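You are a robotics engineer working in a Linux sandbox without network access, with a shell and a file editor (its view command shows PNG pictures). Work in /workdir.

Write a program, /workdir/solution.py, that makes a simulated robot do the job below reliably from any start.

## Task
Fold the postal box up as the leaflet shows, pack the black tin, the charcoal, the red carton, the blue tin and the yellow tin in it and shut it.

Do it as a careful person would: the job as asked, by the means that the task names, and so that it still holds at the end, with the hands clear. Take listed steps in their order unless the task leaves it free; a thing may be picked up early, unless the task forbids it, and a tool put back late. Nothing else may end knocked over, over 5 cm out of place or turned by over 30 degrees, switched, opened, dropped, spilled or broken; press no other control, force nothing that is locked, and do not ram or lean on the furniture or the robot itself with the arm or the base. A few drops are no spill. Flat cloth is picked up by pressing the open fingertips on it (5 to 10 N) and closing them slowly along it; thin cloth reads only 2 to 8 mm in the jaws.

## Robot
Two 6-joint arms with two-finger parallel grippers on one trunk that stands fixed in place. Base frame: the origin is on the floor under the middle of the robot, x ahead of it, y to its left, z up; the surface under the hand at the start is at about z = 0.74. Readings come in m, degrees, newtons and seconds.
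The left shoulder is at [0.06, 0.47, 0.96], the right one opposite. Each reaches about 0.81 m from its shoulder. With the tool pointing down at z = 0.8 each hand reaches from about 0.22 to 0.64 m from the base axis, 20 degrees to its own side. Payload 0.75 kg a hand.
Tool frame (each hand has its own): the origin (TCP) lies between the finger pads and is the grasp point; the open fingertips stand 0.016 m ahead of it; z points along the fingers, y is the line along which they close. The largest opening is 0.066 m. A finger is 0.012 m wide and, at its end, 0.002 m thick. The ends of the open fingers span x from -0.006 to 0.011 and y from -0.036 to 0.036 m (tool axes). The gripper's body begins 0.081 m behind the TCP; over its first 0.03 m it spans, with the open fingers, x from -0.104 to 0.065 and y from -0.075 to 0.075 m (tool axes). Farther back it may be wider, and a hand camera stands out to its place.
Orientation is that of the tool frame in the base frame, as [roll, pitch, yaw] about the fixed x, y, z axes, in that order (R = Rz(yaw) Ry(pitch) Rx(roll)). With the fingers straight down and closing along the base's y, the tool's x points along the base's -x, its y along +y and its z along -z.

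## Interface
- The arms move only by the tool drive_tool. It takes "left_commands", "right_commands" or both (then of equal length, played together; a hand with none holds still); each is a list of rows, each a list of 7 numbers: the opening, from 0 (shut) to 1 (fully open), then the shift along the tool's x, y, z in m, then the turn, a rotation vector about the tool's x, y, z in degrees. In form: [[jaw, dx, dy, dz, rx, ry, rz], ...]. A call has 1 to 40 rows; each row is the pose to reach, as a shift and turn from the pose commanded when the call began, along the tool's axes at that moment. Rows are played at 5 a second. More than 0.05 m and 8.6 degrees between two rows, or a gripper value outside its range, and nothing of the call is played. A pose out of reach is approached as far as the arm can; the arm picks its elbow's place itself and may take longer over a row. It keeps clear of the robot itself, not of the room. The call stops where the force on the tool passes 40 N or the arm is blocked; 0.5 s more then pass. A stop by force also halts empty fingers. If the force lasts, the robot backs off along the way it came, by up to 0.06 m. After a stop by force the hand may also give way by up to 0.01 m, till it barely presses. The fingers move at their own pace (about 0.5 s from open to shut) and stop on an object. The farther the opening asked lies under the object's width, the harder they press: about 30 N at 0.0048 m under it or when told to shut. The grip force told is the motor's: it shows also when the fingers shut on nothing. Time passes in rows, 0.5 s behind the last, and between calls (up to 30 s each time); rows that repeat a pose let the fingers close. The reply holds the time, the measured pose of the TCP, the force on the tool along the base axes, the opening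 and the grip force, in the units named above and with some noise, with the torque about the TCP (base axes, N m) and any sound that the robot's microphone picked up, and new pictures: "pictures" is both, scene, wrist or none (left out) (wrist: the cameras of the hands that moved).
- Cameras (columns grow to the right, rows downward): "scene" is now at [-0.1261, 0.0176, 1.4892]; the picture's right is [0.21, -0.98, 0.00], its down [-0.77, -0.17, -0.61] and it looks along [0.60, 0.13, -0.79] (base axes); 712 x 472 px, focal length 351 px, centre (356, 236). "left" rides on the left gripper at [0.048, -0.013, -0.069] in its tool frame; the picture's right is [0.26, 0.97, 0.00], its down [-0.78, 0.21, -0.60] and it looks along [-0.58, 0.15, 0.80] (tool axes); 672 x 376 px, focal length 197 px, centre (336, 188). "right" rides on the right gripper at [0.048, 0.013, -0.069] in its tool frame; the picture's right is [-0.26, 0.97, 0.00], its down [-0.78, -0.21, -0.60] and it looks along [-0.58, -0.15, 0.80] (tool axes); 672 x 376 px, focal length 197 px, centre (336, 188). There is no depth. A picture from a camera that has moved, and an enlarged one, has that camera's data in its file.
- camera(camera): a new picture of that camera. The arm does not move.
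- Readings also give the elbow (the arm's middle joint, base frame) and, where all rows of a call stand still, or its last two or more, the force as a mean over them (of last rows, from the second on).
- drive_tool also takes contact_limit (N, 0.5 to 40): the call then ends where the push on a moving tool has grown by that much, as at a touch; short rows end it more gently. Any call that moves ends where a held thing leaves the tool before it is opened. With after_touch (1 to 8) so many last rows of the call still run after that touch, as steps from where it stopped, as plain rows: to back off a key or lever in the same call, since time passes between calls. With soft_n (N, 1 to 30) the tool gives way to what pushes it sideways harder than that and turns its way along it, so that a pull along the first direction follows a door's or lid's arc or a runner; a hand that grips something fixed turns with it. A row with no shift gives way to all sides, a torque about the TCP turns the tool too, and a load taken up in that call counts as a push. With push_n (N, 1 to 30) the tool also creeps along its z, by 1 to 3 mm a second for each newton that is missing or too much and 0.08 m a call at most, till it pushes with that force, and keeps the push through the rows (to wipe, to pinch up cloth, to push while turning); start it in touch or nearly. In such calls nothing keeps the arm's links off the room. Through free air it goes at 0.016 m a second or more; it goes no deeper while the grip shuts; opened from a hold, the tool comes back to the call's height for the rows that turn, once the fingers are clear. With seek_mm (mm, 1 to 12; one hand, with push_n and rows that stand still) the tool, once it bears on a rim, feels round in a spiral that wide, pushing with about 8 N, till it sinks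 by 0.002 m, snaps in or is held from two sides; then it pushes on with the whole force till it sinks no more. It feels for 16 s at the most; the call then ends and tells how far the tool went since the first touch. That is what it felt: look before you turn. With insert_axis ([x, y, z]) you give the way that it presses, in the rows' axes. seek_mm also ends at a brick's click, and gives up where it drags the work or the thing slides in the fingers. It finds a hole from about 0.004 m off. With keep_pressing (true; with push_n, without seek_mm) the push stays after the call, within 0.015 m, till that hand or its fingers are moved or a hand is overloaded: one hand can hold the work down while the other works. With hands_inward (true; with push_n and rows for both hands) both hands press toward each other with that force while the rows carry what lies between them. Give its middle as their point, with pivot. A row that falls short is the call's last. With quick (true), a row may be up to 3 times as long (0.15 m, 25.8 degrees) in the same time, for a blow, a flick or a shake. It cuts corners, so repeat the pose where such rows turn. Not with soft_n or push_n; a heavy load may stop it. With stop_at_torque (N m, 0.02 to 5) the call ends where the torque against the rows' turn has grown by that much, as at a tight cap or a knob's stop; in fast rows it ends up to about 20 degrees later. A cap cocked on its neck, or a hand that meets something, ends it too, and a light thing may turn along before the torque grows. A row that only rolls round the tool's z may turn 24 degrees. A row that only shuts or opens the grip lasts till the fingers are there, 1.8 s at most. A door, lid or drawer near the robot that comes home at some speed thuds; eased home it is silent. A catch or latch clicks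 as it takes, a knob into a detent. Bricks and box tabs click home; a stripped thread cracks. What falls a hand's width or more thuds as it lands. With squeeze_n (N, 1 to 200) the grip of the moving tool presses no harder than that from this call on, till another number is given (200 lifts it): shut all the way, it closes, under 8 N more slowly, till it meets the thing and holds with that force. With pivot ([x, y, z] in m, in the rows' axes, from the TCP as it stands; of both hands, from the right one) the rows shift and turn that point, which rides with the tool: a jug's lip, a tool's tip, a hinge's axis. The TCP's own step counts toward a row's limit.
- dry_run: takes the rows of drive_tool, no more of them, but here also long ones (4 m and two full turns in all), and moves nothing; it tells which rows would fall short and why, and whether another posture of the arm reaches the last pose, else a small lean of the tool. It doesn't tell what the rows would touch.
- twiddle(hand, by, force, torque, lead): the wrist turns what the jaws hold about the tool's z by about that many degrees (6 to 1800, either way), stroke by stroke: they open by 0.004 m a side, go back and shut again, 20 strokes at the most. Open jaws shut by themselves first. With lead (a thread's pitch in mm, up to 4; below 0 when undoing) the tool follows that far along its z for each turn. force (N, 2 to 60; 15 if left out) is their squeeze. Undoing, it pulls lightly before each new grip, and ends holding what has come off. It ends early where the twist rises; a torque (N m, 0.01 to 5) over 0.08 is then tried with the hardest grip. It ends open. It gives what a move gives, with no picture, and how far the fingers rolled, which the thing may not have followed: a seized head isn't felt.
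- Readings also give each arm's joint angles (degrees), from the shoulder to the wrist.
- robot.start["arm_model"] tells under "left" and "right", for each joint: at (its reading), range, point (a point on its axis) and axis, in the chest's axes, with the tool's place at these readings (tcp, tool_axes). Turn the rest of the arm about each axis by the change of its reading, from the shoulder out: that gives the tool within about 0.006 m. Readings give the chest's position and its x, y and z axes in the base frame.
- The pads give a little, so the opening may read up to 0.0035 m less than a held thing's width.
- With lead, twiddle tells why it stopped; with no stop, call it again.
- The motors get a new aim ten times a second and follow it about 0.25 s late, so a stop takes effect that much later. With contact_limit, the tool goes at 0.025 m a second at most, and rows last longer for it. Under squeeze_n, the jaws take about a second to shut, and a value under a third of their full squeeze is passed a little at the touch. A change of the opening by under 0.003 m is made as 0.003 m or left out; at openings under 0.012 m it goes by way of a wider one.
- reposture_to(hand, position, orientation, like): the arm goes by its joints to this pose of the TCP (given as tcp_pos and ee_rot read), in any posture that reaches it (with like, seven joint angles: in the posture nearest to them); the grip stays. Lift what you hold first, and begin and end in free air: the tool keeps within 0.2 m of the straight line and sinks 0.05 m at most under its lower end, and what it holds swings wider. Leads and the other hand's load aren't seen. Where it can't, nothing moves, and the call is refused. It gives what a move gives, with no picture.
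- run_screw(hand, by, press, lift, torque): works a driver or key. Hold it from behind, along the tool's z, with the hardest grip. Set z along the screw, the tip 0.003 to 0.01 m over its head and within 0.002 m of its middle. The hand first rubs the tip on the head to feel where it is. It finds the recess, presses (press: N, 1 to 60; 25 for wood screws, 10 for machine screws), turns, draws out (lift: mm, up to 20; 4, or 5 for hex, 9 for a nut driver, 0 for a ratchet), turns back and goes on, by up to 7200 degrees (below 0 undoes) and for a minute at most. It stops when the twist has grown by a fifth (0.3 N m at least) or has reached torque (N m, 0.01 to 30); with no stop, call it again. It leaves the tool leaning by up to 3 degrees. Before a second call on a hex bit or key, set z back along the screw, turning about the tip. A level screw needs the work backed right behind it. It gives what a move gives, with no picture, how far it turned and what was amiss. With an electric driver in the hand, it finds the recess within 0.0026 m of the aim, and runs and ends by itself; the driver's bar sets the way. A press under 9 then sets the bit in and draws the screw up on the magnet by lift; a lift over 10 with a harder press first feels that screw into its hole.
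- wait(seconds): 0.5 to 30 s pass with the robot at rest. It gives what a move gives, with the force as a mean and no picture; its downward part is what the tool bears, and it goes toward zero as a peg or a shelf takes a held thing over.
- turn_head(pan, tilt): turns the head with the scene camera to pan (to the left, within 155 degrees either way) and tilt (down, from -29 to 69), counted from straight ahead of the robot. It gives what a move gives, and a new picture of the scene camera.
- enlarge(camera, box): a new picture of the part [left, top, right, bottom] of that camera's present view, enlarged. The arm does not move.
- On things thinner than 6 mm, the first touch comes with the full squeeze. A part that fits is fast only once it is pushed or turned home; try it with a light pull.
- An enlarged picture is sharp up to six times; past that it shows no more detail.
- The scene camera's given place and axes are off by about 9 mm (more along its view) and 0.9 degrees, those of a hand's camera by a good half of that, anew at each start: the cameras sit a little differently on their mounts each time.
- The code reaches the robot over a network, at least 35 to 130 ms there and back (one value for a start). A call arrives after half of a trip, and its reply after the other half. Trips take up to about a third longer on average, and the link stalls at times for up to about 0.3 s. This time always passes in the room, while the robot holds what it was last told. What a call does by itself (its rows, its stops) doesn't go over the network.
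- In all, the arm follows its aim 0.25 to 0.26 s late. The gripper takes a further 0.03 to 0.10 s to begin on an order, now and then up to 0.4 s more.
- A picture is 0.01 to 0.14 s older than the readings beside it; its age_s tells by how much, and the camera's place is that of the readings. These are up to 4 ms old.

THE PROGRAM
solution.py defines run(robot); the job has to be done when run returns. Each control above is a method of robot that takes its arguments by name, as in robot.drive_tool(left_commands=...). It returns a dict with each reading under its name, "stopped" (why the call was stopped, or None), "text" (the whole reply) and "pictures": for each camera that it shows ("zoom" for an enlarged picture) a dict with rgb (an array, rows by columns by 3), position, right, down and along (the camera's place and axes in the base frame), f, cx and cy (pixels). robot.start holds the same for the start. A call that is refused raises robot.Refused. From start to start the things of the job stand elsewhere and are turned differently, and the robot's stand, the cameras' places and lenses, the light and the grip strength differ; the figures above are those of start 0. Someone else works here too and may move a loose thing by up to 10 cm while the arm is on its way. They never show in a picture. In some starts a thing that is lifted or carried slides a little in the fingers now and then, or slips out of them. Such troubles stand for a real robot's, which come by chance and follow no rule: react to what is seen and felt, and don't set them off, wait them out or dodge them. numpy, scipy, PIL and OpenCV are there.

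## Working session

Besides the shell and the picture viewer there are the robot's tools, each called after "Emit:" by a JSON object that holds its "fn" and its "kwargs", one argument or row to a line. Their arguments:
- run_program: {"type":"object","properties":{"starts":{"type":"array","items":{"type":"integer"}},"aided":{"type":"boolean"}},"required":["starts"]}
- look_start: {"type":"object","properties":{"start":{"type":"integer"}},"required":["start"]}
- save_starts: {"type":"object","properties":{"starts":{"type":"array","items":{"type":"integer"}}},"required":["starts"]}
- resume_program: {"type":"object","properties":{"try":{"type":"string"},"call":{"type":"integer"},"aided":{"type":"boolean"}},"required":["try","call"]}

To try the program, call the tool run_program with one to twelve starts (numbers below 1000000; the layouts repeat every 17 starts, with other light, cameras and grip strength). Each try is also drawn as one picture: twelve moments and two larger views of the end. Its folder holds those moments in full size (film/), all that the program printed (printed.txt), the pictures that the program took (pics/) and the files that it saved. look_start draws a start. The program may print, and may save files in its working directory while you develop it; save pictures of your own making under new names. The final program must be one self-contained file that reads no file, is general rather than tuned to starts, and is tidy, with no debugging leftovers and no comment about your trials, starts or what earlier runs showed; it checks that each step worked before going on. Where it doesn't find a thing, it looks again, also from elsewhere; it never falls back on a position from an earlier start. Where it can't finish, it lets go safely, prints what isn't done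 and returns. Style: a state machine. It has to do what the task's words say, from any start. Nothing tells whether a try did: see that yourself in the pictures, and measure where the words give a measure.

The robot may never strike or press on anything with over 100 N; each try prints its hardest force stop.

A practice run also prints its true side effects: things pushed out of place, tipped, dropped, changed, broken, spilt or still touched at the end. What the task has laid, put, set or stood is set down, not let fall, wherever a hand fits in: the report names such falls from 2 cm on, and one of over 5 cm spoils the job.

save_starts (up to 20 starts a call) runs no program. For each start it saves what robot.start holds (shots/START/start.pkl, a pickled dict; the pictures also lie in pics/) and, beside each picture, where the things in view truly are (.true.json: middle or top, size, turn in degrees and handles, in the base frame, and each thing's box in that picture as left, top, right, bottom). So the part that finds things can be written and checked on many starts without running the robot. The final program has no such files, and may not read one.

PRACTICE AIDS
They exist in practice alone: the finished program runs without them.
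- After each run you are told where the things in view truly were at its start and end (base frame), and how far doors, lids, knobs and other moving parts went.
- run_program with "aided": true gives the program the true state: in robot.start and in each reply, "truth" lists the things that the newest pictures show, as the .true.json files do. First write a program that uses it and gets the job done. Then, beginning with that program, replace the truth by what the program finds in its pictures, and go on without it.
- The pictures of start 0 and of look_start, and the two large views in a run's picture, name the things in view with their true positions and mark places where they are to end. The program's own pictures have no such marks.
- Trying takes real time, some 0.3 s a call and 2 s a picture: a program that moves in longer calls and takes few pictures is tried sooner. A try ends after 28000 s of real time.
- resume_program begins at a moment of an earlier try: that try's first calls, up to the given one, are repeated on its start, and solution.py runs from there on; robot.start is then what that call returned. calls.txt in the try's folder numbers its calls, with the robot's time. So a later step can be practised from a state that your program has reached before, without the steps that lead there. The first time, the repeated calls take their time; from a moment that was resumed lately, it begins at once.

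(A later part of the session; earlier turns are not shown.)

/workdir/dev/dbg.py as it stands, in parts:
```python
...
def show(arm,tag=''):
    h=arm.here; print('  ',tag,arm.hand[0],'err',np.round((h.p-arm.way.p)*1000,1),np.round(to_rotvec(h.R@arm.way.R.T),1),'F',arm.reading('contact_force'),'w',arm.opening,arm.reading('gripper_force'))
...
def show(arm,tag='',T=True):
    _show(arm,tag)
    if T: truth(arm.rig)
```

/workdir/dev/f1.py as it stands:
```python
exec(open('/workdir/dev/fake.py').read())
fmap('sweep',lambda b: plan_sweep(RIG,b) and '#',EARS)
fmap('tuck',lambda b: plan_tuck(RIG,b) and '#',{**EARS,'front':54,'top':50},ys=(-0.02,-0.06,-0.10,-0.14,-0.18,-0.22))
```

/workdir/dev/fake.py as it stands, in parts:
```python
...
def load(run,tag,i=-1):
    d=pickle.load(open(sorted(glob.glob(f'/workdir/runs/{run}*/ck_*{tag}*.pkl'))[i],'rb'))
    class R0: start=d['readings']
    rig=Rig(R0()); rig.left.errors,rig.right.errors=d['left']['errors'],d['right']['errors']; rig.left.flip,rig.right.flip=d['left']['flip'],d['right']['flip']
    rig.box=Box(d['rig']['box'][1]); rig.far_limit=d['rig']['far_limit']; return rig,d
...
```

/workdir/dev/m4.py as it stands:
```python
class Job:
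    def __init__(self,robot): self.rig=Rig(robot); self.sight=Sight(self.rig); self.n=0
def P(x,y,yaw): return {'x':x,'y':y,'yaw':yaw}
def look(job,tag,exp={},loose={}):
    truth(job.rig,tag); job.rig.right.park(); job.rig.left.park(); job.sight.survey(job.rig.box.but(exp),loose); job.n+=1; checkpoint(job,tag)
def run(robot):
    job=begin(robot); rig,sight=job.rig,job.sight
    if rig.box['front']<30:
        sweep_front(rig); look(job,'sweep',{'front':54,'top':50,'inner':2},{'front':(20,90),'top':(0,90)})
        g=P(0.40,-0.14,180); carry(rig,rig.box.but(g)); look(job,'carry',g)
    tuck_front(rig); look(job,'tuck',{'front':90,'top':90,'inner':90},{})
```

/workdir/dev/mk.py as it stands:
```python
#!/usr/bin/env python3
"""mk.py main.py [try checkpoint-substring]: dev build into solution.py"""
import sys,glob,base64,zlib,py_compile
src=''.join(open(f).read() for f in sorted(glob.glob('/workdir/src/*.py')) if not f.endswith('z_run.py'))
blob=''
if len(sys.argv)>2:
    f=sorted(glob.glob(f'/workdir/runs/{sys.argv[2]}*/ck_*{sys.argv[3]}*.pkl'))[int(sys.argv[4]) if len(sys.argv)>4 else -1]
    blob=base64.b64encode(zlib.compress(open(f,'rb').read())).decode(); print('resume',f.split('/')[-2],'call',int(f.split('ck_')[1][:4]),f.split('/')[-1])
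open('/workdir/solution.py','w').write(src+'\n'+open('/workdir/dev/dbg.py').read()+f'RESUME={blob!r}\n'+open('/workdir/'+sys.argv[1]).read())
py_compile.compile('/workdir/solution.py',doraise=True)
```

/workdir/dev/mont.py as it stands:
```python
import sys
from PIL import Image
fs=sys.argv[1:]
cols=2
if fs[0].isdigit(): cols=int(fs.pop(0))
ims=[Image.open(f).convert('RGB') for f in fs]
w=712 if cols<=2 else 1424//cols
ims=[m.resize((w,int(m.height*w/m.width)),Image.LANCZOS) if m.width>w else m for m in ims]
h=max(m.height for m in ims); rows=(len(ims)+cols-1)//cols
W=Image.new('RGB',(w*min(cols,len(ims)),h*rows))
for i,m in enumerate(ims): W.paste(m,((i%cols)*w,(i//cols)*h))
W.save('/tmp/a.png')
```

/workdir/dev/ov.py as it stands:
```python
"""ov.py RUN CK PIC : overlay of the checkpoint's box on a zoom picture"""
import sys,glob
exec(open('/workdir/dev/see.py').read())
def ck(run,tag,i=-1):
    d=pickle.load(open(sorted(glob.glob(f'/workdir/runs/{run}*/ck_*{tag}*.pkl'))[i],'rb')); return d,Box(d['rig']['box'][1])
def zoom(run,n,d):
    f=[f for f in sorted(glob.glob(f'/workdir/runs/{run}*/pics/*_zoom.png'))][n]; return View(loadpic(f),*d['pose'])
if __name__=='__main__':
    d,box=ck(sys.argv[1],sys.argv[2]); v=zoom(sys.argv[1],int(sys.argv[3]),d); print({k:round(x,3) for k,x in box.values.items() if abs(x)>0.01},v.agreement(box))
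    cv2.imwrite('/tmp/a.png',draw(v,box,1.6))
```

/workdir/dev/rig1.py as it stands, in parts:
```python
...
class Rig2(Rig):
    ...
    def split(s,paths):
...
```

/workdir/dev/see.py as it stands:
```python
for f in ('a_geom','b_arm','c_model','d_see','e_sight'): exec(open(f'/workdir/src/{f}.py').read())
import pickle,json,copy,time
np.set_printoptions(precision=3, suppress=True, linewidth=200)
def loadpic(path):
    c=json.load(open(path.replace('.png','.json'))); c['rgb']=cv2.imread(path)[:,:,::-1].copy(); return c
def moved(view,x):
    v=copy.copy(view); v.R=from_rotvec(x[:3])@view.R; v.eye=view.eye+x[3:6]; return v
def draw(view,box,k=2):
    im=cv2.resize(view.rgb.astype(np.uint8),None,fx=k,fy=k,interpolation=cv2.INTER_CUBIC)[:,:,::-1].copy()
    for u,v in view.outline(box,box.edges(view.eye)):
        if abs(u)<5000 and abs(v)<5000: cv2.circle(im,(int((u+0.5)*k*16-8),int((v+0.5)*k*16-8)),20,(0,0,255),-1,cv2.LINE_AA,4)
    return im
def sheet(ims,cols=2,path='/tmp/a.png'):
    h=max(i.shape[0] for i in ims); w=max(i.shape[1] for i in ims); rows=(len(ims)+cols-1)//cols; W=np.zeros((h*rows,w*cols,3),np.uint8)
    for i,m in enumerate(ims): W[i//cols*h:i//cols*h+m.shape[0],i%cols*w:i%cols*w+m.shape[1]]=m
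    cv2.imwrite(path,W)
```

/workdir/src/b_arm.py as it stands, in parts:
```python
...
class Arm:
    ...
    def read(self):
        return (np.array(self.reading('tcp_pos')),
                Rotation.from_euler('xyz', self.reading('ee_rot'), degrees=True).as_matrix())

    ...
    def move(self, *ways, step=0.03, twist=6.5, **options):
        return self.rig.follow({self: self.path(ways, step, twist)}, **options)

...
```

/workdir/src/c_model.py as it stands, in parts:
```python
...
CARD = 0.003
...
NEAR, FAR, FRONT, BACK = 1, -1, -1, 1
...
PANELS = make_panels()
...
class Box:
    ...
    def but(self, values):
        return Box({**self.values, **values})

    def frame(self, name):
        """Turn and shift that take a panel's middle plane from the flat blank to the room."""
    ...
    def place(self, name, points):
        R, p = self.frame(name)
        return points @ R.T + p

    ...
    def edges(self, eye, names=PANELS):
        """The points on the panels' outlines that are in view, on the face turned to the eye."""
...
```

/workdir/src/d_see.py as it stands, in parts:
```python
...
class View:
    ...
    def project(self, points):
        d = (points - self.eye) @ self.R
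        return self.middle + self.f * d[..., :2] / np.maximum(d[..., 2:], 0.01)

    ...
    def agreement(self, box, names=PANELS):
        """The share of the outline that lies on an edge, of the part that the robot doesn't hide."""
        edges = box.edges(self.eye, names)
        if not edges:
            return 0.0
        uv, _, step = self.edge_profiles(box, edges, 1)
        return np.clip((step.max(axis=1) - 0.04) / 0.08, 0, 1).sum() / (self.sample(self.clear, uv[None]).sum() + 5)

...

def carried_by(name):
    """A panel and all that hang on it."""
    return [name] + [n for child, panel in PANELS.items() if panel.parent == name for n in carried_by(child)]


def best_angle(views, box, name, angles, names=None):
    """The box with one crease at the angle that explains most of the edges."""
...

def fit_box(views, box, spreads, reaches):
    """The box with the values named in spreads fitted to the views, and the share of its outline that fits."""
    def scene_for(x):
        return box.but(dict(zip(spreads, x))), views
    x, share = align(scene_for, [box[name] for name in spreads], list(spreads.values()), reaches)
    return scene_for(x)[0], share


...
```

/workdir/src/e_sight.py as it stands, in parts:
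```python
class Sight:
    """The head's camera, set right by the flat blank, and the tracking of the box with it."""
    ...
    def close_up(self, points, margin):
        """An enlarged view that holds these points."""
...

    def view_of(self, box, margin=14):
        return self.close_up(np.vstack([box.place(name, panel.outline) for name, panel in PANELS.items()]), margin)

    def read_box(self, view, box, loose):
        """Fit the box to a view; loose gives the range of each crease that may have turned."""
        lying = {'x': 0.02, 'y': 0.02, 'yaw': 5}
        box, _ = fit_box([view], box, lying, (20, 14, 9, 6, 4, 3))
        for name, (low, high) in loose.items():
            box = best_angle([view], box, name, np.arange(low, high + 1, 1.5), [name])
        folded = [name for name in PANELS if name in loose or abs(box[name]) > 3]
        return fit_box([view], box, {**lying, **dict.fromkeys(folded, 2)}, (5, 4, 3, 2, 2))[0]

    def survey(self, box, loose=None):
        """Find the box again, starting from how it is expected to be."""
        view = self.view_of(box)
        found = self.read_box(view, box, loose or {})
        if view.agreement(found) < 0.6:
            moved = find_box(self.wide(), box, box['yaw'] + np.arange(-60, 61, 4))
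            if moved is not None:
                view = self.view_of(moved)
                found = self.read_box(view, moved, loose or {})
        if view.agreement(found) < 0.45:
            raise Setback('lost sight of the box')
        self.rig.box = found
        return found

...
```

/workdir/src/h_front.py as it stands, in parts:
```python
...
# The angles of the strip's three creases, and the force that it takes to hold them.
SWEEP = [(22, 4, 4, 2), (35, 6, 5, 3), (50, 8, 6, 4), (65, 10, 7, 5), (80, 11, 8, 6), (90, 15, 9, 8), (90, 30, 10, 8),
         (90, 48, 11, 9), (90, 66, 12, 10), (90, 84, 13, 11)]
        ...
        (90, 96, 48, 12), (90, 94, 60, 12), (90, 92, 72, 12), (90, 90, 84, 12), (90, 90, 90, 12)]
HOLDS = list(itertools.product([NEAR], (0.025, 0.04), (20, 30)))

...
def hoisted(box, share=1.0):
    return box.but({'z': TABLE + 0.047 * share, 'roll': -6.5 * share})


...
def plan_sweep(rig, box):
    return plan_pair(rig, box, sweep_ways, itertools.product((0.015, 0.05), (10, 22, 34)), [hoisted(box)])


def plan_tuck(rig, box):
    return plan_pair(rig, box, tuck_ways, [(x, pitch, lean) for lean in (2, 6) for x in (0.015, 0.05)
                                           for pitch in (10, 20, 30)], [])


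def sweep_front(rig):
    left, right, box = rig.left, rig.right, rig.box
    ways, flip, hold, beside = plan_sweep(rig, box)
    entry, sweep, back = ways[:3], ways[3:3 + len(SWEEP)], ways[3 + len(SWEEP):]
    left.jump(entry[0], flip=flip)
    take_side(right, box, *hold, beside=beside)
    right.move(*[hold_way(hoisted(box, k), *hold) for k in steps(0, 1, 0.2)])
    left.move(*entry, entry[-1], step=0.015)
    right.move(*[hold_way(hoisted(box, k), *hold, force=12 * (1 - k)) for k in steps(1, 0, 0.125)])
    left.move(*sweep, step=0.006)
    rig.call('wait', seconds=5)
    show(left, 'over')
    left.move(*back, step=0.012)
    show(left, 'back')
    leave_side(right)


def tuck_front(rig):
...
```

Emit:
{"fn": "resume_program", "kwargs": {
  "try": "054_start3",
  "call": 281,
  "aided": true
}}

```text
start 3: the program ran to its end; ended at 515 s after 55 calls; force stops 0; side effects: none; picture: runs/056_start3/film.png
truly, at the start (base frame, m): postal box middle [0.441, -0.193, 0.742], turned -150.0 degrees; black tin middle [0.546, 0.134, 0.758], turned -84.0 degrees; postal box inside top [0.442, -0.195, 0.743], turned -150.0 degrees; charcoal middle [0.471, 0.135, 0.758], turned -91.0 degrees; red carton middle [0.406, 0.135, 0.757], turned -98.0 degrees; blue tin middle [0.342, 0.172, 0.758], turned -91.0 degrees; yellow tin middle [0.311, 0.103, 0.758], turned -91.0 degrees; postal box right front ear middle [0.283, -0.162, 0.742], turned to -0.0 degrees (shut 90.0, open 0.0); postal box front wall middle [0.387, -0.102, 0.742], turned to -0.0 degrees (shut 90.0, open 0.0); postal box wall top middle [0.373, -0.079, 0.742], turned to 0.0 degrees (shut 90.0, open 0.0); postal box inner wall middle [0.36, -0.055, 0.742], turned to 0.0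 degrees (shut 90.0, open 0.0); order board middle [0.426, 0.135, 0.744], turned -91.0 degrees; postal box right side middle [0.337, -0.255, 0.742], turned to -0.0 degrees (shut 90.0, open 0.0); postal box left front ear middle [0.49, -0.04, 0.742], turned to -0.0 degrees (shut 90.0, open 0.0); top rail middle [0.35, 0.35, 0.746], turned -90.0 degrees; picture ledge middle [0.505, 0.272, 0.748], turned 0.0 degrees
truly, at the end (base frame, m): postal box middle [0.398, -0.138, 0.742], turned 180.0 degrees; black tin middle [0.546, 0.134, 0.758], turned -84.0 degrees; postal box inside top [0.398, -0.139, 0.743], turned 180.0 degrees; charcoal middle [0.471, 0.135, 0.758], turned -91.0 degrees; red carton middle [0.406, 0.135, 0.757], turned -98.0 degrees; blue tin middle [0.342, 0.172, 0.758], turned -91.0 degrees; yellow tin middle [0.311, 0.103, 0.758], turned -91.0 degrees; ledge peg middle [0.333, 0.49, 0.747], turned -90.0 degrees; wing nut middle [0.335, 0.542, 0.749], turned -90.0 degrees; top rail middle [0.35, 0.35, 0.746], turned -90.0 degrees; wing nut middle [0.335, 0.608, 0.749], turned -90.0 degrees; folded yellow painting shirt middle [0.46, -0.625, 0.771], turned -89.0 degrees; folded yellow painting shirt middle [0.47, -0.62, 0.75], turned -91.0 degrees; postal box lid flap middle [0.398, -0.44, 0.742], turned to 0.2 degrees (shut 90.0, open 0.0); easel foot middle [0.5, 0.42, 0.766], turned -90.0 degrees; ledge peg middle [0.333, 0.66, 0.747], turned -90.0 degrees
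truly, parts that move: postal box right front ear turns from 90 (shut) to 0 (open) degrees: -0 at the start, -0 to 83.1 on the way, 83 at the end; postal box front wall turns from 90 (shut) to 0 (open) degrees: -0 at the start, -2.1 to 0.5 on the way, 0 at the end; postal box wall top turns from 90 (shut) to 0 (open) degrees: 0 at the start, -0.1 to 0.5 on the way, -0 at the end; postal box inner wall turns from 90 (shut) to 0 (open) degrees: 0 at the start, 0 to 0.4 on the way, 0.2 at the end; postal box right side turns from 90 (shut) to 0 (open) degrees: -0 at the start, -0 to 86.6 on the way, 82.5 at the end; postal box left front ear turns from 90 (shut) to 0 (open) degrees: -0 at the start, -0 to 82.4 on the way, 82.3 at the end; postal box lid flap turns from 90 (shut) to 0 (open) degrees: 0.2 at the start, 0.2 to 0.2 on the way, 0.2 at the end; postal box right lid wing turns from 90 (shut) to 0 (open) degrees: 0 at the start, 0 to 0 on the way, 0 at the end
   over l err [ -6.6   9.7 -31. ] [ 3.   1.  -0.6] F [-5.1, 7.1, 3.4] w 0.0655 0.1
   [291] TRUE  [0.368, -0.194, 0.741] 180 tilt 0 sideN=86.4 earNb=83.7 earNf=83.1 earFf=82.4 sideF=84.3
   back l err [-0.6 -0.5 -0. ] [-0.1 -0.  -0.3] F [7.5, -9.4, -4.4] w 0.0655 0.1
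   [293] TRUE  [0.369, -0.193, 0.741] 180 tilt 0 sideN=86.4 earNb=83.7 earNf=83.1 earFf=82.4 earFb=83.1
   [297] TRUE sweep [0.37, -0.192, 0.741] 179 tilt 0 earNb=83.7 sideN=82.5 earNf=83.1 earFf=82.4
[300] survey t=468.8 true [0.37, -0.192] 179, est [ 0.37  -0.193] 179.5, front=/82, top=/39, inner=/2
   [308] TRUE carry [0.4, -0.139, 0.742] 180 tilt 0 sideN=82.5 earNb=83.7 earNf=83.0 earFb=83.1 sideF=84.2
[310] survey t=482.1 true [0.4, -0.139] 180, est [ 0.399 -0.14 ] -179.7
   over l err [ -5.   12.1 -26. ] [2.8 1.7 0.2] F [-2.7, 4.5, 2.7] w 0.058 0.0
   [318] TRUE  [0.395, -0.14, 0.741] -179 tilt 0 earNb=68.1 earNf=83.0 sideN=85.8 earFf=82.3 sideF=84.1
   half l err [ -1.3  12.8 -18.1] [2.4 1.5 0.7] F [-7.0, 17.3, 2.5] w 0.0263 0.1
   [320] TRUE  [0.395, -0.141, 0.741] -180 tilt 0 earNb=68.1 earNf=83.0 sideN=85.9 earFf=82.3 sideF=84.1
   down l err [-0.   0.6 -2.2] [-0.  -0.   0.1] F [10.0, -20.8, -5.1] w 0.0065 0.1
   [322] TRUE  [0.395, -0.141, 0.741] -180 tilt 0 earNb=68.1 earNf=83.0 sideN=85.9 earFf=82.3 sideF=84.0
   squeezed l err [-1.2  0.1  1.3] [ 0.1  0.4 -0.2] F [2.1, -2.7, -4.0] w 0.0 23.0
   [324] TRUE  [0.395, -0.141, 0.741] -179 tilt 0 earNb=68.1 earNf=83.0 sideN=85.9 earFf=82.3 sideF=84.0
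   opened l err [ 0.3 -1.4  0.2] [-0.5 -0.2 -0.1] F [-0.5, 0.2, 3.8] w 0.0241 0.2
   [326] TRUE  [0.395, -0.141, 0.741] -179 tilt 0 earNb=68.1 sideN=85.9 earNf=83.0 earFf=82.3 sideF=84.0
   [331] TRUE tuck [0.398, -0.138, 0.742] 180 tilt 0 earNb=68.1 earNf=83.0 sideN=82.5 earFf=82.3
[336] survey t=514.8 true [0.398, -0.138] 180, est [ 0.397 -0.139] -179.7, front=/90, top=/90, inner=/90
```

```bash
cd /workdir && ls runs/056_start3/pics | grep png | tr '\n' ' '; sed -n '308,318p' runs/056_start3/calls.txt; cat > /tmp/t.py <<'EOF'
exec(open('/workdir/dev/fake.py').read())
rig,d=load('056','carry')
w,flip,hold,bes=plan_tuck(rig,rig.box.but({'front':54,'top':50})); print(hold,flip[0,0])
w,flip,hold,bes=plan_tuck(rig,rig.box); print(hold,flip[0,0])
EOF
python3 /tmp/t.py; python3 dev/mont.py 2 $(ls runs/056_start3/pics/*zoom.png | sed -n '1p;2p;7p;9p')
```

```text
335_zoom.png 346_zoom.png 348_zoom.png 352_zoom.png 355_zoom.png 363_zoom.png 366_zoom.png 374_zoom.png 376_zoom.png 378_zoom.png 380_zoom.png 382_zoom.png 388_zoom.png 391_zoom.png 392_scene.png 393_zoom.png 308 479.7 s enlarge
309 482.1 s reposture_to
310 482.1 s enlarge
311 484.3 s reposture_to
312 486.2 s drive_tool
313 487.6 s drive_tool
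314 488.6 s drive_tool
315 490.8 s reposture_to
316 492.3 s drive_tool
317 496.6 s drive_tool
318 496.7 s enlarge
(1, 0.04, 30) 1.0
(1, 0.04, 30) 1.0
```

View /tmp/a.png

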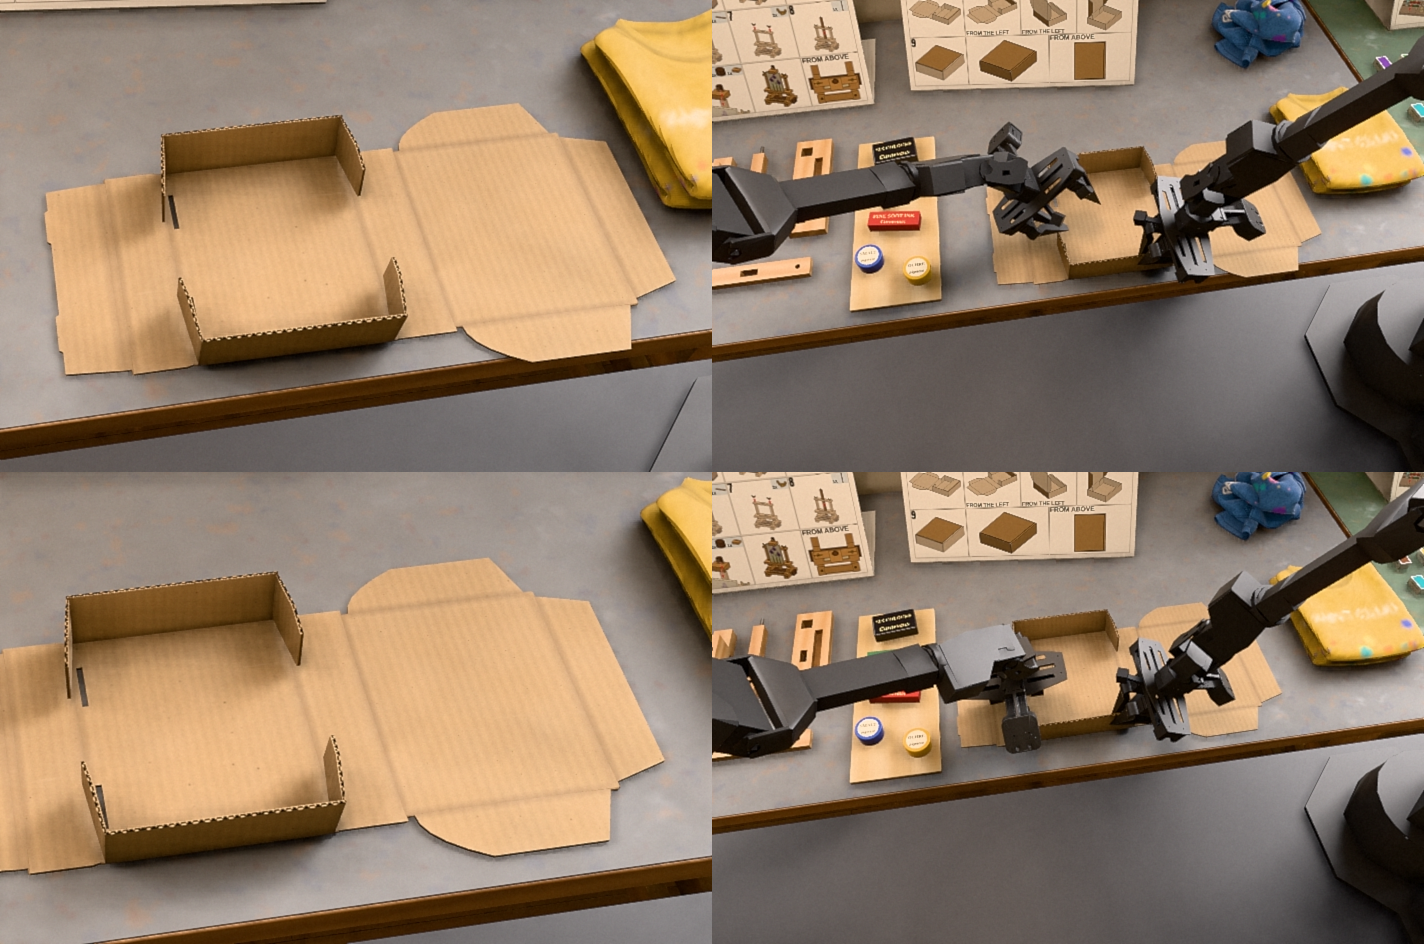

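```bash
cd /workdir && python3 - <<'EOF'
s=open('src/h_front.py').read()
s=s.replace("SWEEP = [(22, 4, 4, 2), (35","SWEEP = [(16, 3, 3, 2), (35")
s=s.replace("HOLDS = list(itertools.product([NEAR], (0.025, 0.04), (20, 30)))","HOLDS = [(NEAR, 0.025, 20), (NEAR, 0.025, 30), (NEAR, 0.035, 20), (NEAR, 0.015, 38)]")
s=s.replace("TABLE + 0.047 * share","TABLE + 0.06 * share")
s=s.replace("itertools.product((0.015, 0.05), (10, 22, 34))","itertools.product((0.065, 0.045), (22, 10, 34))")
s=s.replace("""    left.move(*entry, entry[-1], step=0.015)
""","""    left.move(*entry, entry[-1], step=0.015)
    show(left, 'under')
""")
open('src/h_front.py','w').write(s)
s=open('dev/m4.py').read()
s=s.replace("{'front':(20,90),'top':(0,90)})","{'front':(0,90),'top':(0,90)})\n        if rig.box['front']<30: return")
open('dev/m4.py','w').write(s)
EOF
python3 dev/f1.py; python3 dev/mk.py dev/m4.py 054 ears
```

```text
sweep  x= [0.34 0.36 0.38 0.4  0.42 0.44 0.46 0.48] (160, 180, 200)
  y=-0.06 ...#####   ..######   ...#####
  y=-0.10 ...#####   ..######   ...#####
  y=-0.14 ...#####   ..######   ...#####
  y=-0.18 ..######   ..######   ...#####
  y=-0.22 ..####..   ..####..   ........
  y=-0.26 ..#.....   ........   ........
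  y=-0.30 ........   ........   ........
  22 ms each
tuck  x= [0.34 0.36 0.38 0.4  0.42 0.44 0.46 0.48] (160, 180, 200)
  y=-0.02 ...#####   ..######   ########
  y=-0.06 ...#####   ..######   ########
  y=-0.10 ...#####   ..######   #######.
  y=-0.14 ...##...   ..###...   ###.....
  y=-0.18 ........   ........   ........
  y=-0.22 ........   ........   ........
  57 ms each
resume 054_start3 call 281 ck_0281_ears.pkl
```

Emit:
{"fn": "resume_program", "kwargs": {
  "try": "054_start3",
  "call": 281,
  "aided": true
}}

```text
start 3: the program ran to its end; ended at 518 s after 59 calls; force stops 0; side effects: none; picture: runs/057_start3/film.png
truly, at the start (base frame, m): postal box middle [0.441, -0.193, 0.742], turned -150.0 degrees; black tin middle [0.546, 0.134, 0.758], turned -84.0 degrees; postal box inside top [0.442, -0.195, 0.743], turned -150.0 degrees; charcoal middle [0.471, 0.135, 0.758], turned -91.0 degrees; red carton middle [0.406, 0.135, 0.757], turned -98.0 degrees; blue tin middle [0.342, 0.172, 0.758], turned -91.0 degrees; yellow tin middle [0.311, 0.103, 0.758], turned -91.0 degrees; postal box right front ear middle [0.283, -0.162, 0.742], turned to -0.0 degrees (shut 90.0, open 0.0); postal box front wall middle [0.387, -0.102, 0.742], turned to -0.0 degrees (shut 90.0, open 0.0); postal box wall top middle [0.373, -0.079, 0.742], turned to 0.0 degrees (shut 90.0, open 0.0); postal box inner wall middle [0.36, -0.055, 0.742], turned to 0.0 degrees (shut 90.0, open 0.0); order board middle [0.426, 0.135, 0.744], turned -91.0 degrees; postal box right side middle [0.337, -0.255, 0.742], turned to -0.0 degrees (shut 90.0, open 0.0); postal box left front ear middle [0.49, -0.04, 0.742], turned to -0.0 degrees (shut 90.0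, open 0.0); top rail middle [0.35, 0.35, 0.746], turned -90.0 degrees; picture ledge middle [0.505, 0.272, 0.748], turned 0.0 degrees
truly, at the end (base frame, m): postal box middle [0.404, -0.134, 0.742], turned 179.0 degrees; black tin middle [0.546, 0.134, 0.758], turned -84.0 degrees; postal box inside top [0.404, -0.136, 0.743], turned 179.0 degrees; charcoal middle [0.471, 0.135, 0.758], turned -91.0 degrees; red carton middle [0.406, 0.135, 0.757], turned -98.0 degrees; blue tin middle [0.342, 0.172, 0.758], turned -91.0 degrees; yellow tin middle [0.311, 0.103, 0.758], turned -91.0 degrees; ledge peg middle [0.333, 0.49, 0.747], turned -90.0 degrees; wing nut middle [0.335, 0.542, 0.749], turned -90.0 degrees; top rail middle [0.35, 0.35, 0.746], turned -90.0 degrees; wing nut middle [0.335, 0.608, 0.749], turned -90.0 degrees; folded yellow painting shirt middle [0.46, -0.625, 0.771], turned -89.0 degrees; folded yellow painting shirt middle [0.47, -0.62, 0.75], turned -91.0 degrees; postal box lid flap middle [0.398, -0.436, 0.742], turned to 0.2 degrees (shut 90.0, open 0.0); easel foot middle [0.5, 0.42, 0.766], turned -90.0 degrees; ledge peg middle [0.333, 0.66, 0.747], turned -90.0 degrees
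truly, parts that move: postal box right front ear turns from 90 (shut) to 0 (open) degrees: -0 at the start, -0 to 94.8 on the way, 83 at the end; postal box front wall turns from 90 (shut) to 0 (open) degrees: -0 at the start, -1.2 to 90.8 on the way, 50.3 at the end; postal box wall top turns from 90 (shut) to 0 (open) degrees: 0 at the start, 0 to 90.4 on the way, 39.4 at the end; postal box inner wall turns from 90 (shut) to 0 (open) degrees: 0 at the start, 0 to 20.4 on the way, 5.7 at the end; postal box right side turns from 90 (shut) to 0 (open) degrees: -0 at the start, -0 to 89.3 on the way, 82.5 at the end; postal box left front ear turns from 90 (shut) to 0 (open) degrees: -0 at the start, -0 to 95.7 on the way, 82.4 at the end; postal box lid flap turns from 90 (shut) to 0 (open) degrees: 0.2 at the start, 0.2 to 0.2 on the way, 0.2 at the end; postal box right lid wing turns from 90 (shut) to 0 (open) degrees: 0 at the start, 0 to 1.3 on the way, 1.3 at the end
   under l err [ 0.3  2.4 -2.5] [0.7 0.  0. ] F [-2.0, 8.3, 4.3] w 0.0655 0.0
   [288] TRUE  [0.368, -0.19, 0.776] 180 tilt 15 sideN=71.3 earNb=83.7 earNf=83.1 earFf=82.4
   over l err [-3.   2.6 -4. ] [0.2 0.6 0.3] F [-2.4, 6.2, 16.1] w 0.0644 0.2
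   [292] TRUE  [0.369, -0.196, 0.741] 179 tilt 0 sideN=89.3 earNb=83.7 earNf=94.2 inner=15.7 top=90.4 front=90.7 earFf=94.6 earFb=83.1
   back l err [-1.  -0.1  0.1] [-0.   0.3 -0.3] F [5.2, -8.4, -5.7] w 0.0655 0.0
   [294] TRUE  [0.37, -0.194, 0.741] 179 tilt 0 sideN=86.6 earNb=83.7 inner=7.3 earNf=84.5 top=50.6 front=51.1 earFb=83.1
   [298] TRUE sweep [0.371, -0.192, 0.741] 179 tilt 0 earNb=83.7 sideN=82.5 inner=7.3 top=50.6 earNf=83.1 front=50.8 earFb=83.1
[301] survey t=468.8 true [0.371, -0.192] 179, est [ 0.371 -0.193] 179.4, front=/84, top=/42, inner=/2
   [309] TRUE carry [0.399, -0.139, 0.742] 180 tilt 0 sideN=82.5 earNb=83.7 earNf=83.1 inner=7.3 front=50.6 top=50.6 earFb=83.1
[313] survey t=482.2 true [0.399, -0.139] 180, est [ 0.398 -0.14 ] 179.9
   over l err [ -2.4  12.8 -25.6] [ 3.   1.  -0.2] F [0.7, -1.6, 1.7] w 0.0587 0.0
   [321] TRUE  [0.395, -0.139, 0.741] -180 tilt 0 front=48.3 top=50.0 sideN=85.4 inner=7.0 earNb=83.7 earNf=83.1 earFf=82.5 sideF=84.4
   half l err [  2.8  15.1 -15.4] [2.8 1.1 0.9] F [-9.6, 19.4, 5.3] w 0.0274 3.9
   [323] TRUE  [0.396, -0.141, 0.741] 179 tilt 0 front=52.0 top=47.5 sideN=85.4 inner=7.3 earNb=83.7 earNf=83.8 earFf=82.7 sideF=84.0
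   TEXT stopped in row 7 (left hand): the held thing left the tool; the commanded pose is now the measured one
   down l err [ 1.7  3.  -1.7] [ 0.5 -0.2  0.1] F [6.1, -9.9, -5.9] w 0.0065 1.4
   [326] TRUE  [0.396, -0.143, 0.742] 178 tilt 0 front=74.0 top=24.2 sideN=86.1 inner=2.0 earNb=83.7 earNf=87.6 earFf=86.5 sideF=82.3
   squeezed l err [ 0.8  2.  -1.3] [0.3 0.2 0.2] F [-9.3, 19.5, 2.8] w 0.0029 32.4
   [328] TRUE  [0.396, -0.142, 0.742] 179 tilt 0 front=77.9 top=17.7 sideN=86.2 earNb=83.7 earNf=88.1 earFf=87.3 sideF=82.2
   opened l err [ 1.3 -0.5 -0.7] [-0.2 -0.2  0. ] F [1.2, -2.1, -4.7] w 0.0241 0.6
   [330] TRUE  [0.396, -0.143, 0.742] 179 tilt 0 front=67.8 top=34.4 sideN=86.0 inner=4.8 earNb=83.7 earNf=86.7 earFf=85.2 sideF=82.2
   [335] TRUE tuck [0.404, -0.134, 0.742] 179 tilt 0 inner=5.7 earNb=83.7 top=39.4 earNf=83.0 front=50.3 sideN=82.5 earFf=82.4
[340] survey t=517.0 true [0.404, -0.134] 179, est [ 0.404 -0.135] 178.9, front=/90, top=/90, inner=/90, sideF=/80
```

```bash
cd /workdir && ls runs/057_start3/pics | grep png | tr '\n' ' '; ls runs/057_start3/*.pkl; cat > /tmp/t.py <<'EOF'
exec(open('/workdir/dev/ov.py').read().split("if __name__")[0])
d,box=ck('057','sweep'); ims=[]
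v=zoom('057',5,d); tb=box.but({'front':50.8,'top':50.6,'inner':7.3})
ims=[draw(v,box,1),draw(v,tb,1)]
print(v.agreement(box),v.agreement(tb),v.agreement(box,['front','top','inner']),v.agreement(tb,['front','top','inner']))
sheet(ims)
EOF
python3 /tmp/t.py
```

```text
335_zoom.png 342_zoom.png 347_zoom.png 349_zoom.png 353_zoom.png 356_zoom.png 364_zoom.png 366_zoom.png 367_scene.png 368_zoom.png 376_zoom.png 378_zoom.png 381_zoom.png 383_zoom.png 385_zoom.png 391_zoom.png 394_zoom.png 395_scene.png 396_zoom.png runs/057_start3/ck_0301_sweep.pkl
runs/057_start3/ck_0313_carry.pkl
runs/057_start3/ck_0340_tuck.pkl
0.63008934 0.65908384 0.45402476 0.60868746
```

View /tmp/a.png

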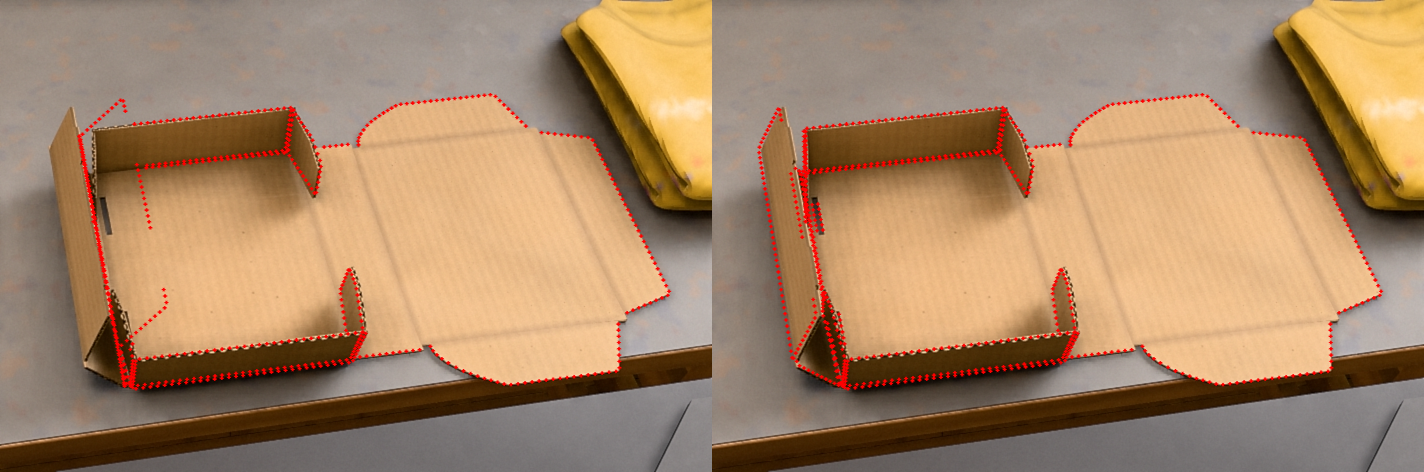

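```bash
cd /workdir && python3 - <<'EOF'
s=open('src/d_see.py').read()
a=s.index("def carried_by"); b=s.index("def fit_box")
new='''class Likeness:
    """Scores how well a box, drawn at half size, explains a view's outline and its sharp edges."""

    def __init__(self, view):
        self.view = view
        self.card = cv2.resize(view.card, None, fx=0.5, fy=0.5, interpolation=cv2.INTER_AREA)
        small = cv2.resize(view.smooth, None, fx=0.5, fy=0.5, interpolation=cv2.INTER_AREA)
        shade = np.clip(110 * np.log((small + 15) / view.bright) + 200, 0, 255).astype(np.uint8)
        self.edges = (cv2.Canny(shade, 30, 50, L2gradient=True) > 0) & (cv2.dilate(self.card, np.ones((3, 3))) > 0.5)
        rows, columns = np.indices(self.card.shape, np.float32)
        self.rays = np.dstack([(2 * np.dstack([columns, rows]) + 0.5 - view.middle) / view.f, np.ones_like(rows)])

    def draw(self, box):
        """Which panel each pixel shows, counted from 1."""
        view, size = self.view, np.array(self.card.shape[::-1])
        labels, nearest = np.zeros(self.card.shape, np.uint8), np.full(self.card.shape, 9.0)
        for label, (name, panel) in enumerate(PANELS.items(), 1):
            R, p = box.frame(name)
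            corners = box.place(name, np.vstack([panel.outline + Z * CARD / 2, panel.outline - Z * CARD / 2]))
            uv, depths = (view.project(corners) - 0.5) / 2, (corners - view.eye) @ view.R[:, 2]
            low, high = (np.clip(v, 0, size).astype(int) for v in (uv.min(axis=0), uv.max(axis=0) + 2))
            if (high > low).all():
                part = np.s_[low[1]:high[1], low[0]:high[0]]
                mask = np.zeros_like(labels[part])
                cv2.fillConvexPoly(mask, cv2.convexHull(np.round((uv - low) * 16).astype(np.int32)), 1, shift=4)
                depth = (p - view.eye) @ R[:, 2] / (self.rays[part] @ (view.R.T @ R[:, 2]) + 1e-9)
                depth = np.clip(depth, depths.min(), depths.max())
                shown = (mask > 0) & (depth < nearest[part])
                labels[part][shown], nearest[part][shown] = label, depth[shown]
        return labels

    def __call__(self, box):
        labels = self.draw(box)
        borders = cv2.morphologyEx(labels, cv2.MORPH_GRADIENT, np.ones((2, 2), np.uint8)) > 0
        near = cv2.morphologyEx(labels, cv2.MORPH_GRADIENT, np.ones((4, 4), np.uint8)) > 0
        return (self.edges & near).sum() - 0.25 * borders.sum() - 0.15 * np.abs((labels > 0) - self.card).sum()


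def best_angles(view, box, ranges):
    """The box with the creases named in ranges at the angles that look most like the view."""
    likeness, scores = Likeness(view), {}
    low, high = np.array(list(ranges.values()), float).T
    expected = np.clip([box[name] for name in ranges], low, high)

    def score(angles):
        key = tuple(np.round(angles, 1))
        if key not in scores:
            scores[key] = likeness(box.but(dict(zip(ranges, key)))) - 0.05 * np.abs(angles - expected).sum()
        return scores[key]

    def climb(angles):
        moves = [np.array(m) for m in itertools.product((0, -1, 1), repeat=len(angles)) if np.abs(m).sum() <= 2]
        for size in (8, 4, 4, 2, 2, 1):
            angles = max((np.clip(angles + size * m, low, high) for m in moves), key=score)
        return angles

    count = min(30, round(150 ** (1 / len(ranges))))
    grid = sorted(itertools.product(*np.linspace(low, high, count).T), key=lambda a: -score(np.array(a)))
    return box.but(dict(zip(ranges, max((climb(np.array(a)) for a in [expected, *grid[:3]]), key=score))))


'''
s=s[:a]+new+s[b:]
open('src/d_see.py','w').write(s)
s=open('src/e_sight.py').read()
s=s.replace("""        for name, (low, high) in loose.items():
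            box = best_angle([view], box, name, np.arange(low, high + 1, 1.5), [name])
""","""        if loose:
            box = best_angles(view, box, loose)
""")
open('src/e_sight.py','w').write(s)
EOF
cat > /tmp/t.py <<'EOF'
exec(open('/workdir/dev/ov.py').read().split("if __name__")[0])
S=Sight(None); ims=[]
def test(run,tag,n,exp,loose,i=-1):
    d,box=ck(run,tag,i); v=zoom(run,n,d); t=time.time(); b=S.read_box(v,box.but(exp),loose)
    print(run,tag,{k:round(b[k],1) for k in loose},b.centre[:2],round(b['yaw'],1),round(v.agreement(b),2),round(time.time()-t,1)); return v,b
FR={'front':(0,90),'top':(0,90),'inner':(0,90)}
v,b=test('057','sweep',5,{'front':0,'top':0,'inner':0},FR); L=Likeness(v)
ims+=[draw(v,b,1),cv2.resize(np.dstack([L.edges*255,L.draw(b)*10,L.card*80]).astype(np.uint8),None,fx=2,fy=2)]
v,b=test('057','sweep',5,{'front':90,'top':90,'inner':90},FR)
v,b=test('057','tuck',-1,{'front':90,'top':90,'inner':90},FR); ims+=[draw(v,b,1)]
v,b=test('056','carry',6,{'front':54,'top':50,'inner':7},FR); ims+=[draw(v,b,1)]
sheet(ims)
EOF
python3 /tmp/t.py
```

```text
057 sweep {'front': np.float64(54.4), 'top': np.float64(32.6), 'inner': np.float64(25.0)} [ 0.371 -0.193] 179.4 0.66 0.9
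057 sweep {'front': np.float64(54.2), 'top': np.float64(29.6), 'inner': np.float64(29.0)} [ 0.371 -0.193] 179.4 0.66 0.8
057 tuck {'front': np.float64(52.6), 'top': np.float64(89.6), 'inner': np.float64(86.1)} [ 0.403 -0.135] 179.0 0.68 0.7
056 carry {'front': np.float64(1.7), 'top': np.float64(9.5), 'inner': np.float64(0.0)} [ 0.399 -0.14 ] 180.3 0.76 0.8
```

View /tmp/a.png

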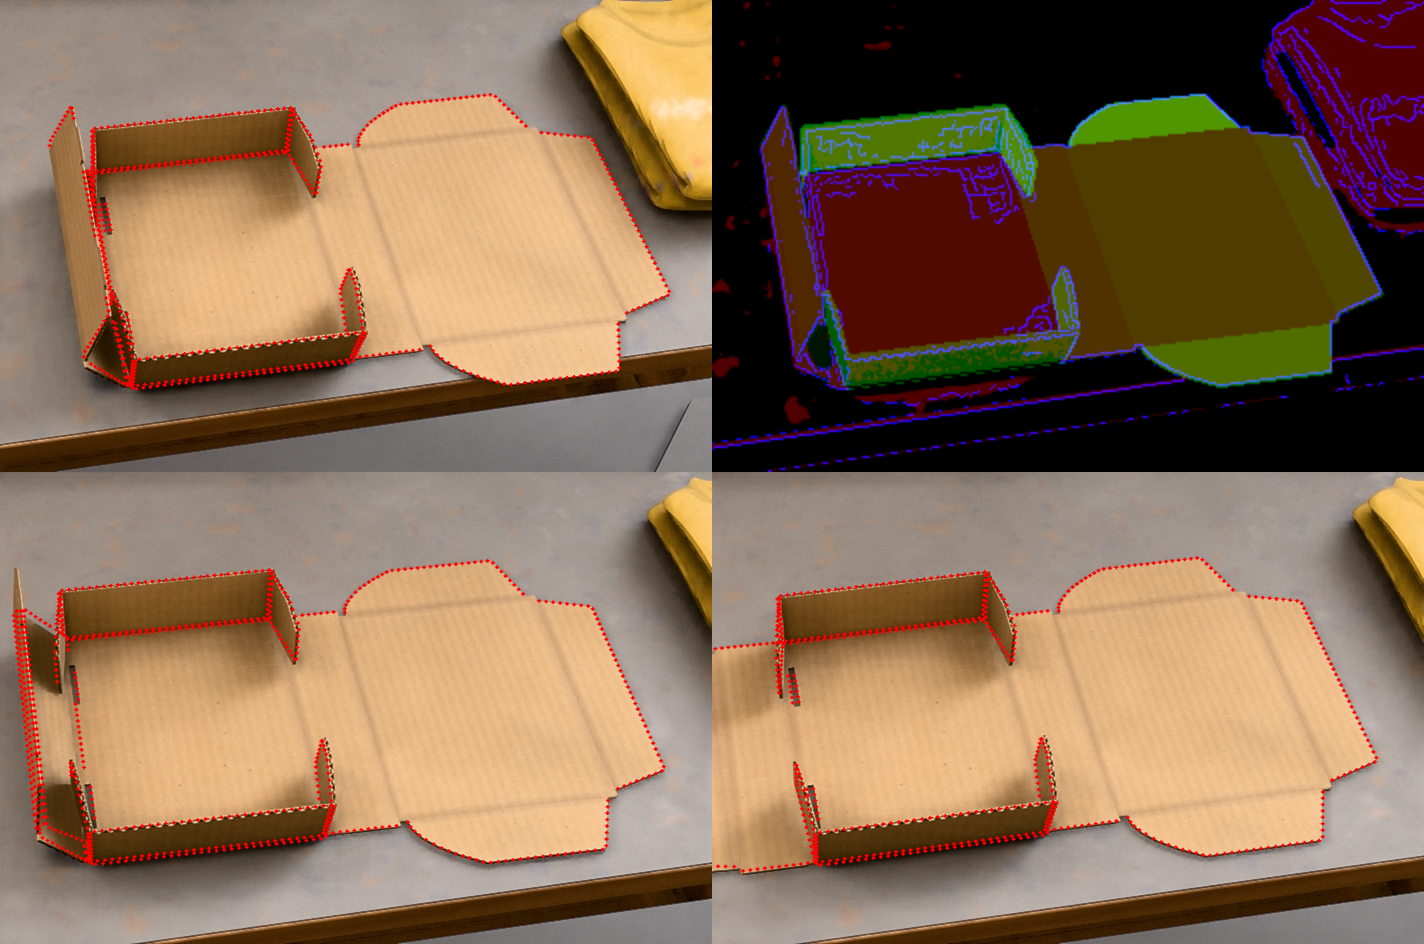

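```bash
cd /workdir && sed -i 's/cv2.Canny(shade, 30, 50, L2gradient=True)/cv2.Canny(shade, 55, 90, L2gradient=True)/' src/d_see.py && python3 - <<'EOF'
s=open('/workdir/src/e_sight.py').read()
s=s.replace("""    def view_of(self, box, margin=14):
        return self.close_up(np.vstack([box.place(name, panel.outline) for name, panel in PANELS.items()]), margin)
""","""    def view_of(self, *boxes):
        return self.close_up(np.vstack([box.place(name, PANELS[name].outline) for box in boxes for name in PANELS]), 14)
""")
s=s.replace("""        view = self.view_of(box)
        found = self.read_box(view, box, loose or {})
        if view.agreement(found) < 0.6:""","""        least = {name: low for name, (low, _) in (loose or {}).items()}
        view = self.view_of(box, box.but(least))
        found = self.read_box(view, box, loose or {})
        if view.agreement(found) < 0.55:""")
s=s.replace("view = self.view_of(moved)","view = self.view_of(moved, moved.but(least))")
open('/workdir/src/e_sight.py','w').write(s)
s=open('/tmp/t.py').read()
s=s.replace("FR={'front':(0,90),'top':(0,90),'inner':(0,90)}","FR={'front':(0,90),'top':(0,90)}").replace("'inner':90},FR","'inner':7},FR")
open('/tmp/t.py','w').write(s)
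s=open('/workdir/dev/m4.py').read()
s=s.replace("'inner':2}","'inner':7}").replace("    tuck_front(rig); look(job,'tuck',{'front':90,'top':90,'inner':90},{})","    sight.survey(rig.box.but({'front':51,'top':51,'inner':7}),{'front':(0,90),'top':(0,90)})\n    tuck_front(rig); look(job,'tuck',{'front':90,'top':90,'inner':90},{'front':(35,90)})")
open('/workdir/dev/m4.py','w').write(s)
EOF
python3 /tmp/t.py; python3 dev/mk.py dev/m4.py 057 carry
```

```text
057 sweep {'front': np.float64(53.2), 'top': np.float64(55.8)} [ 0.371 -0.193] 179.4 0.66 0.6
057 sweep {'front': np.float64(53.3), 'top': np.float64(49.3)} [ 0.371 -0.193] 179.4 0.68 0.6
057 tuck {'front': np.float64(55.1), 'top': np.float64(29.2)} [ 0.403 -0.135] 179.0 0.64 0.6
056 carry {'front': np.float64(1.7), 'top': np.float64(6.2)} [ 0.399 -0.14 ] 180.3 0.76 0.6
resume 057_start3 call 313 ck_0313_carry.pkl
```

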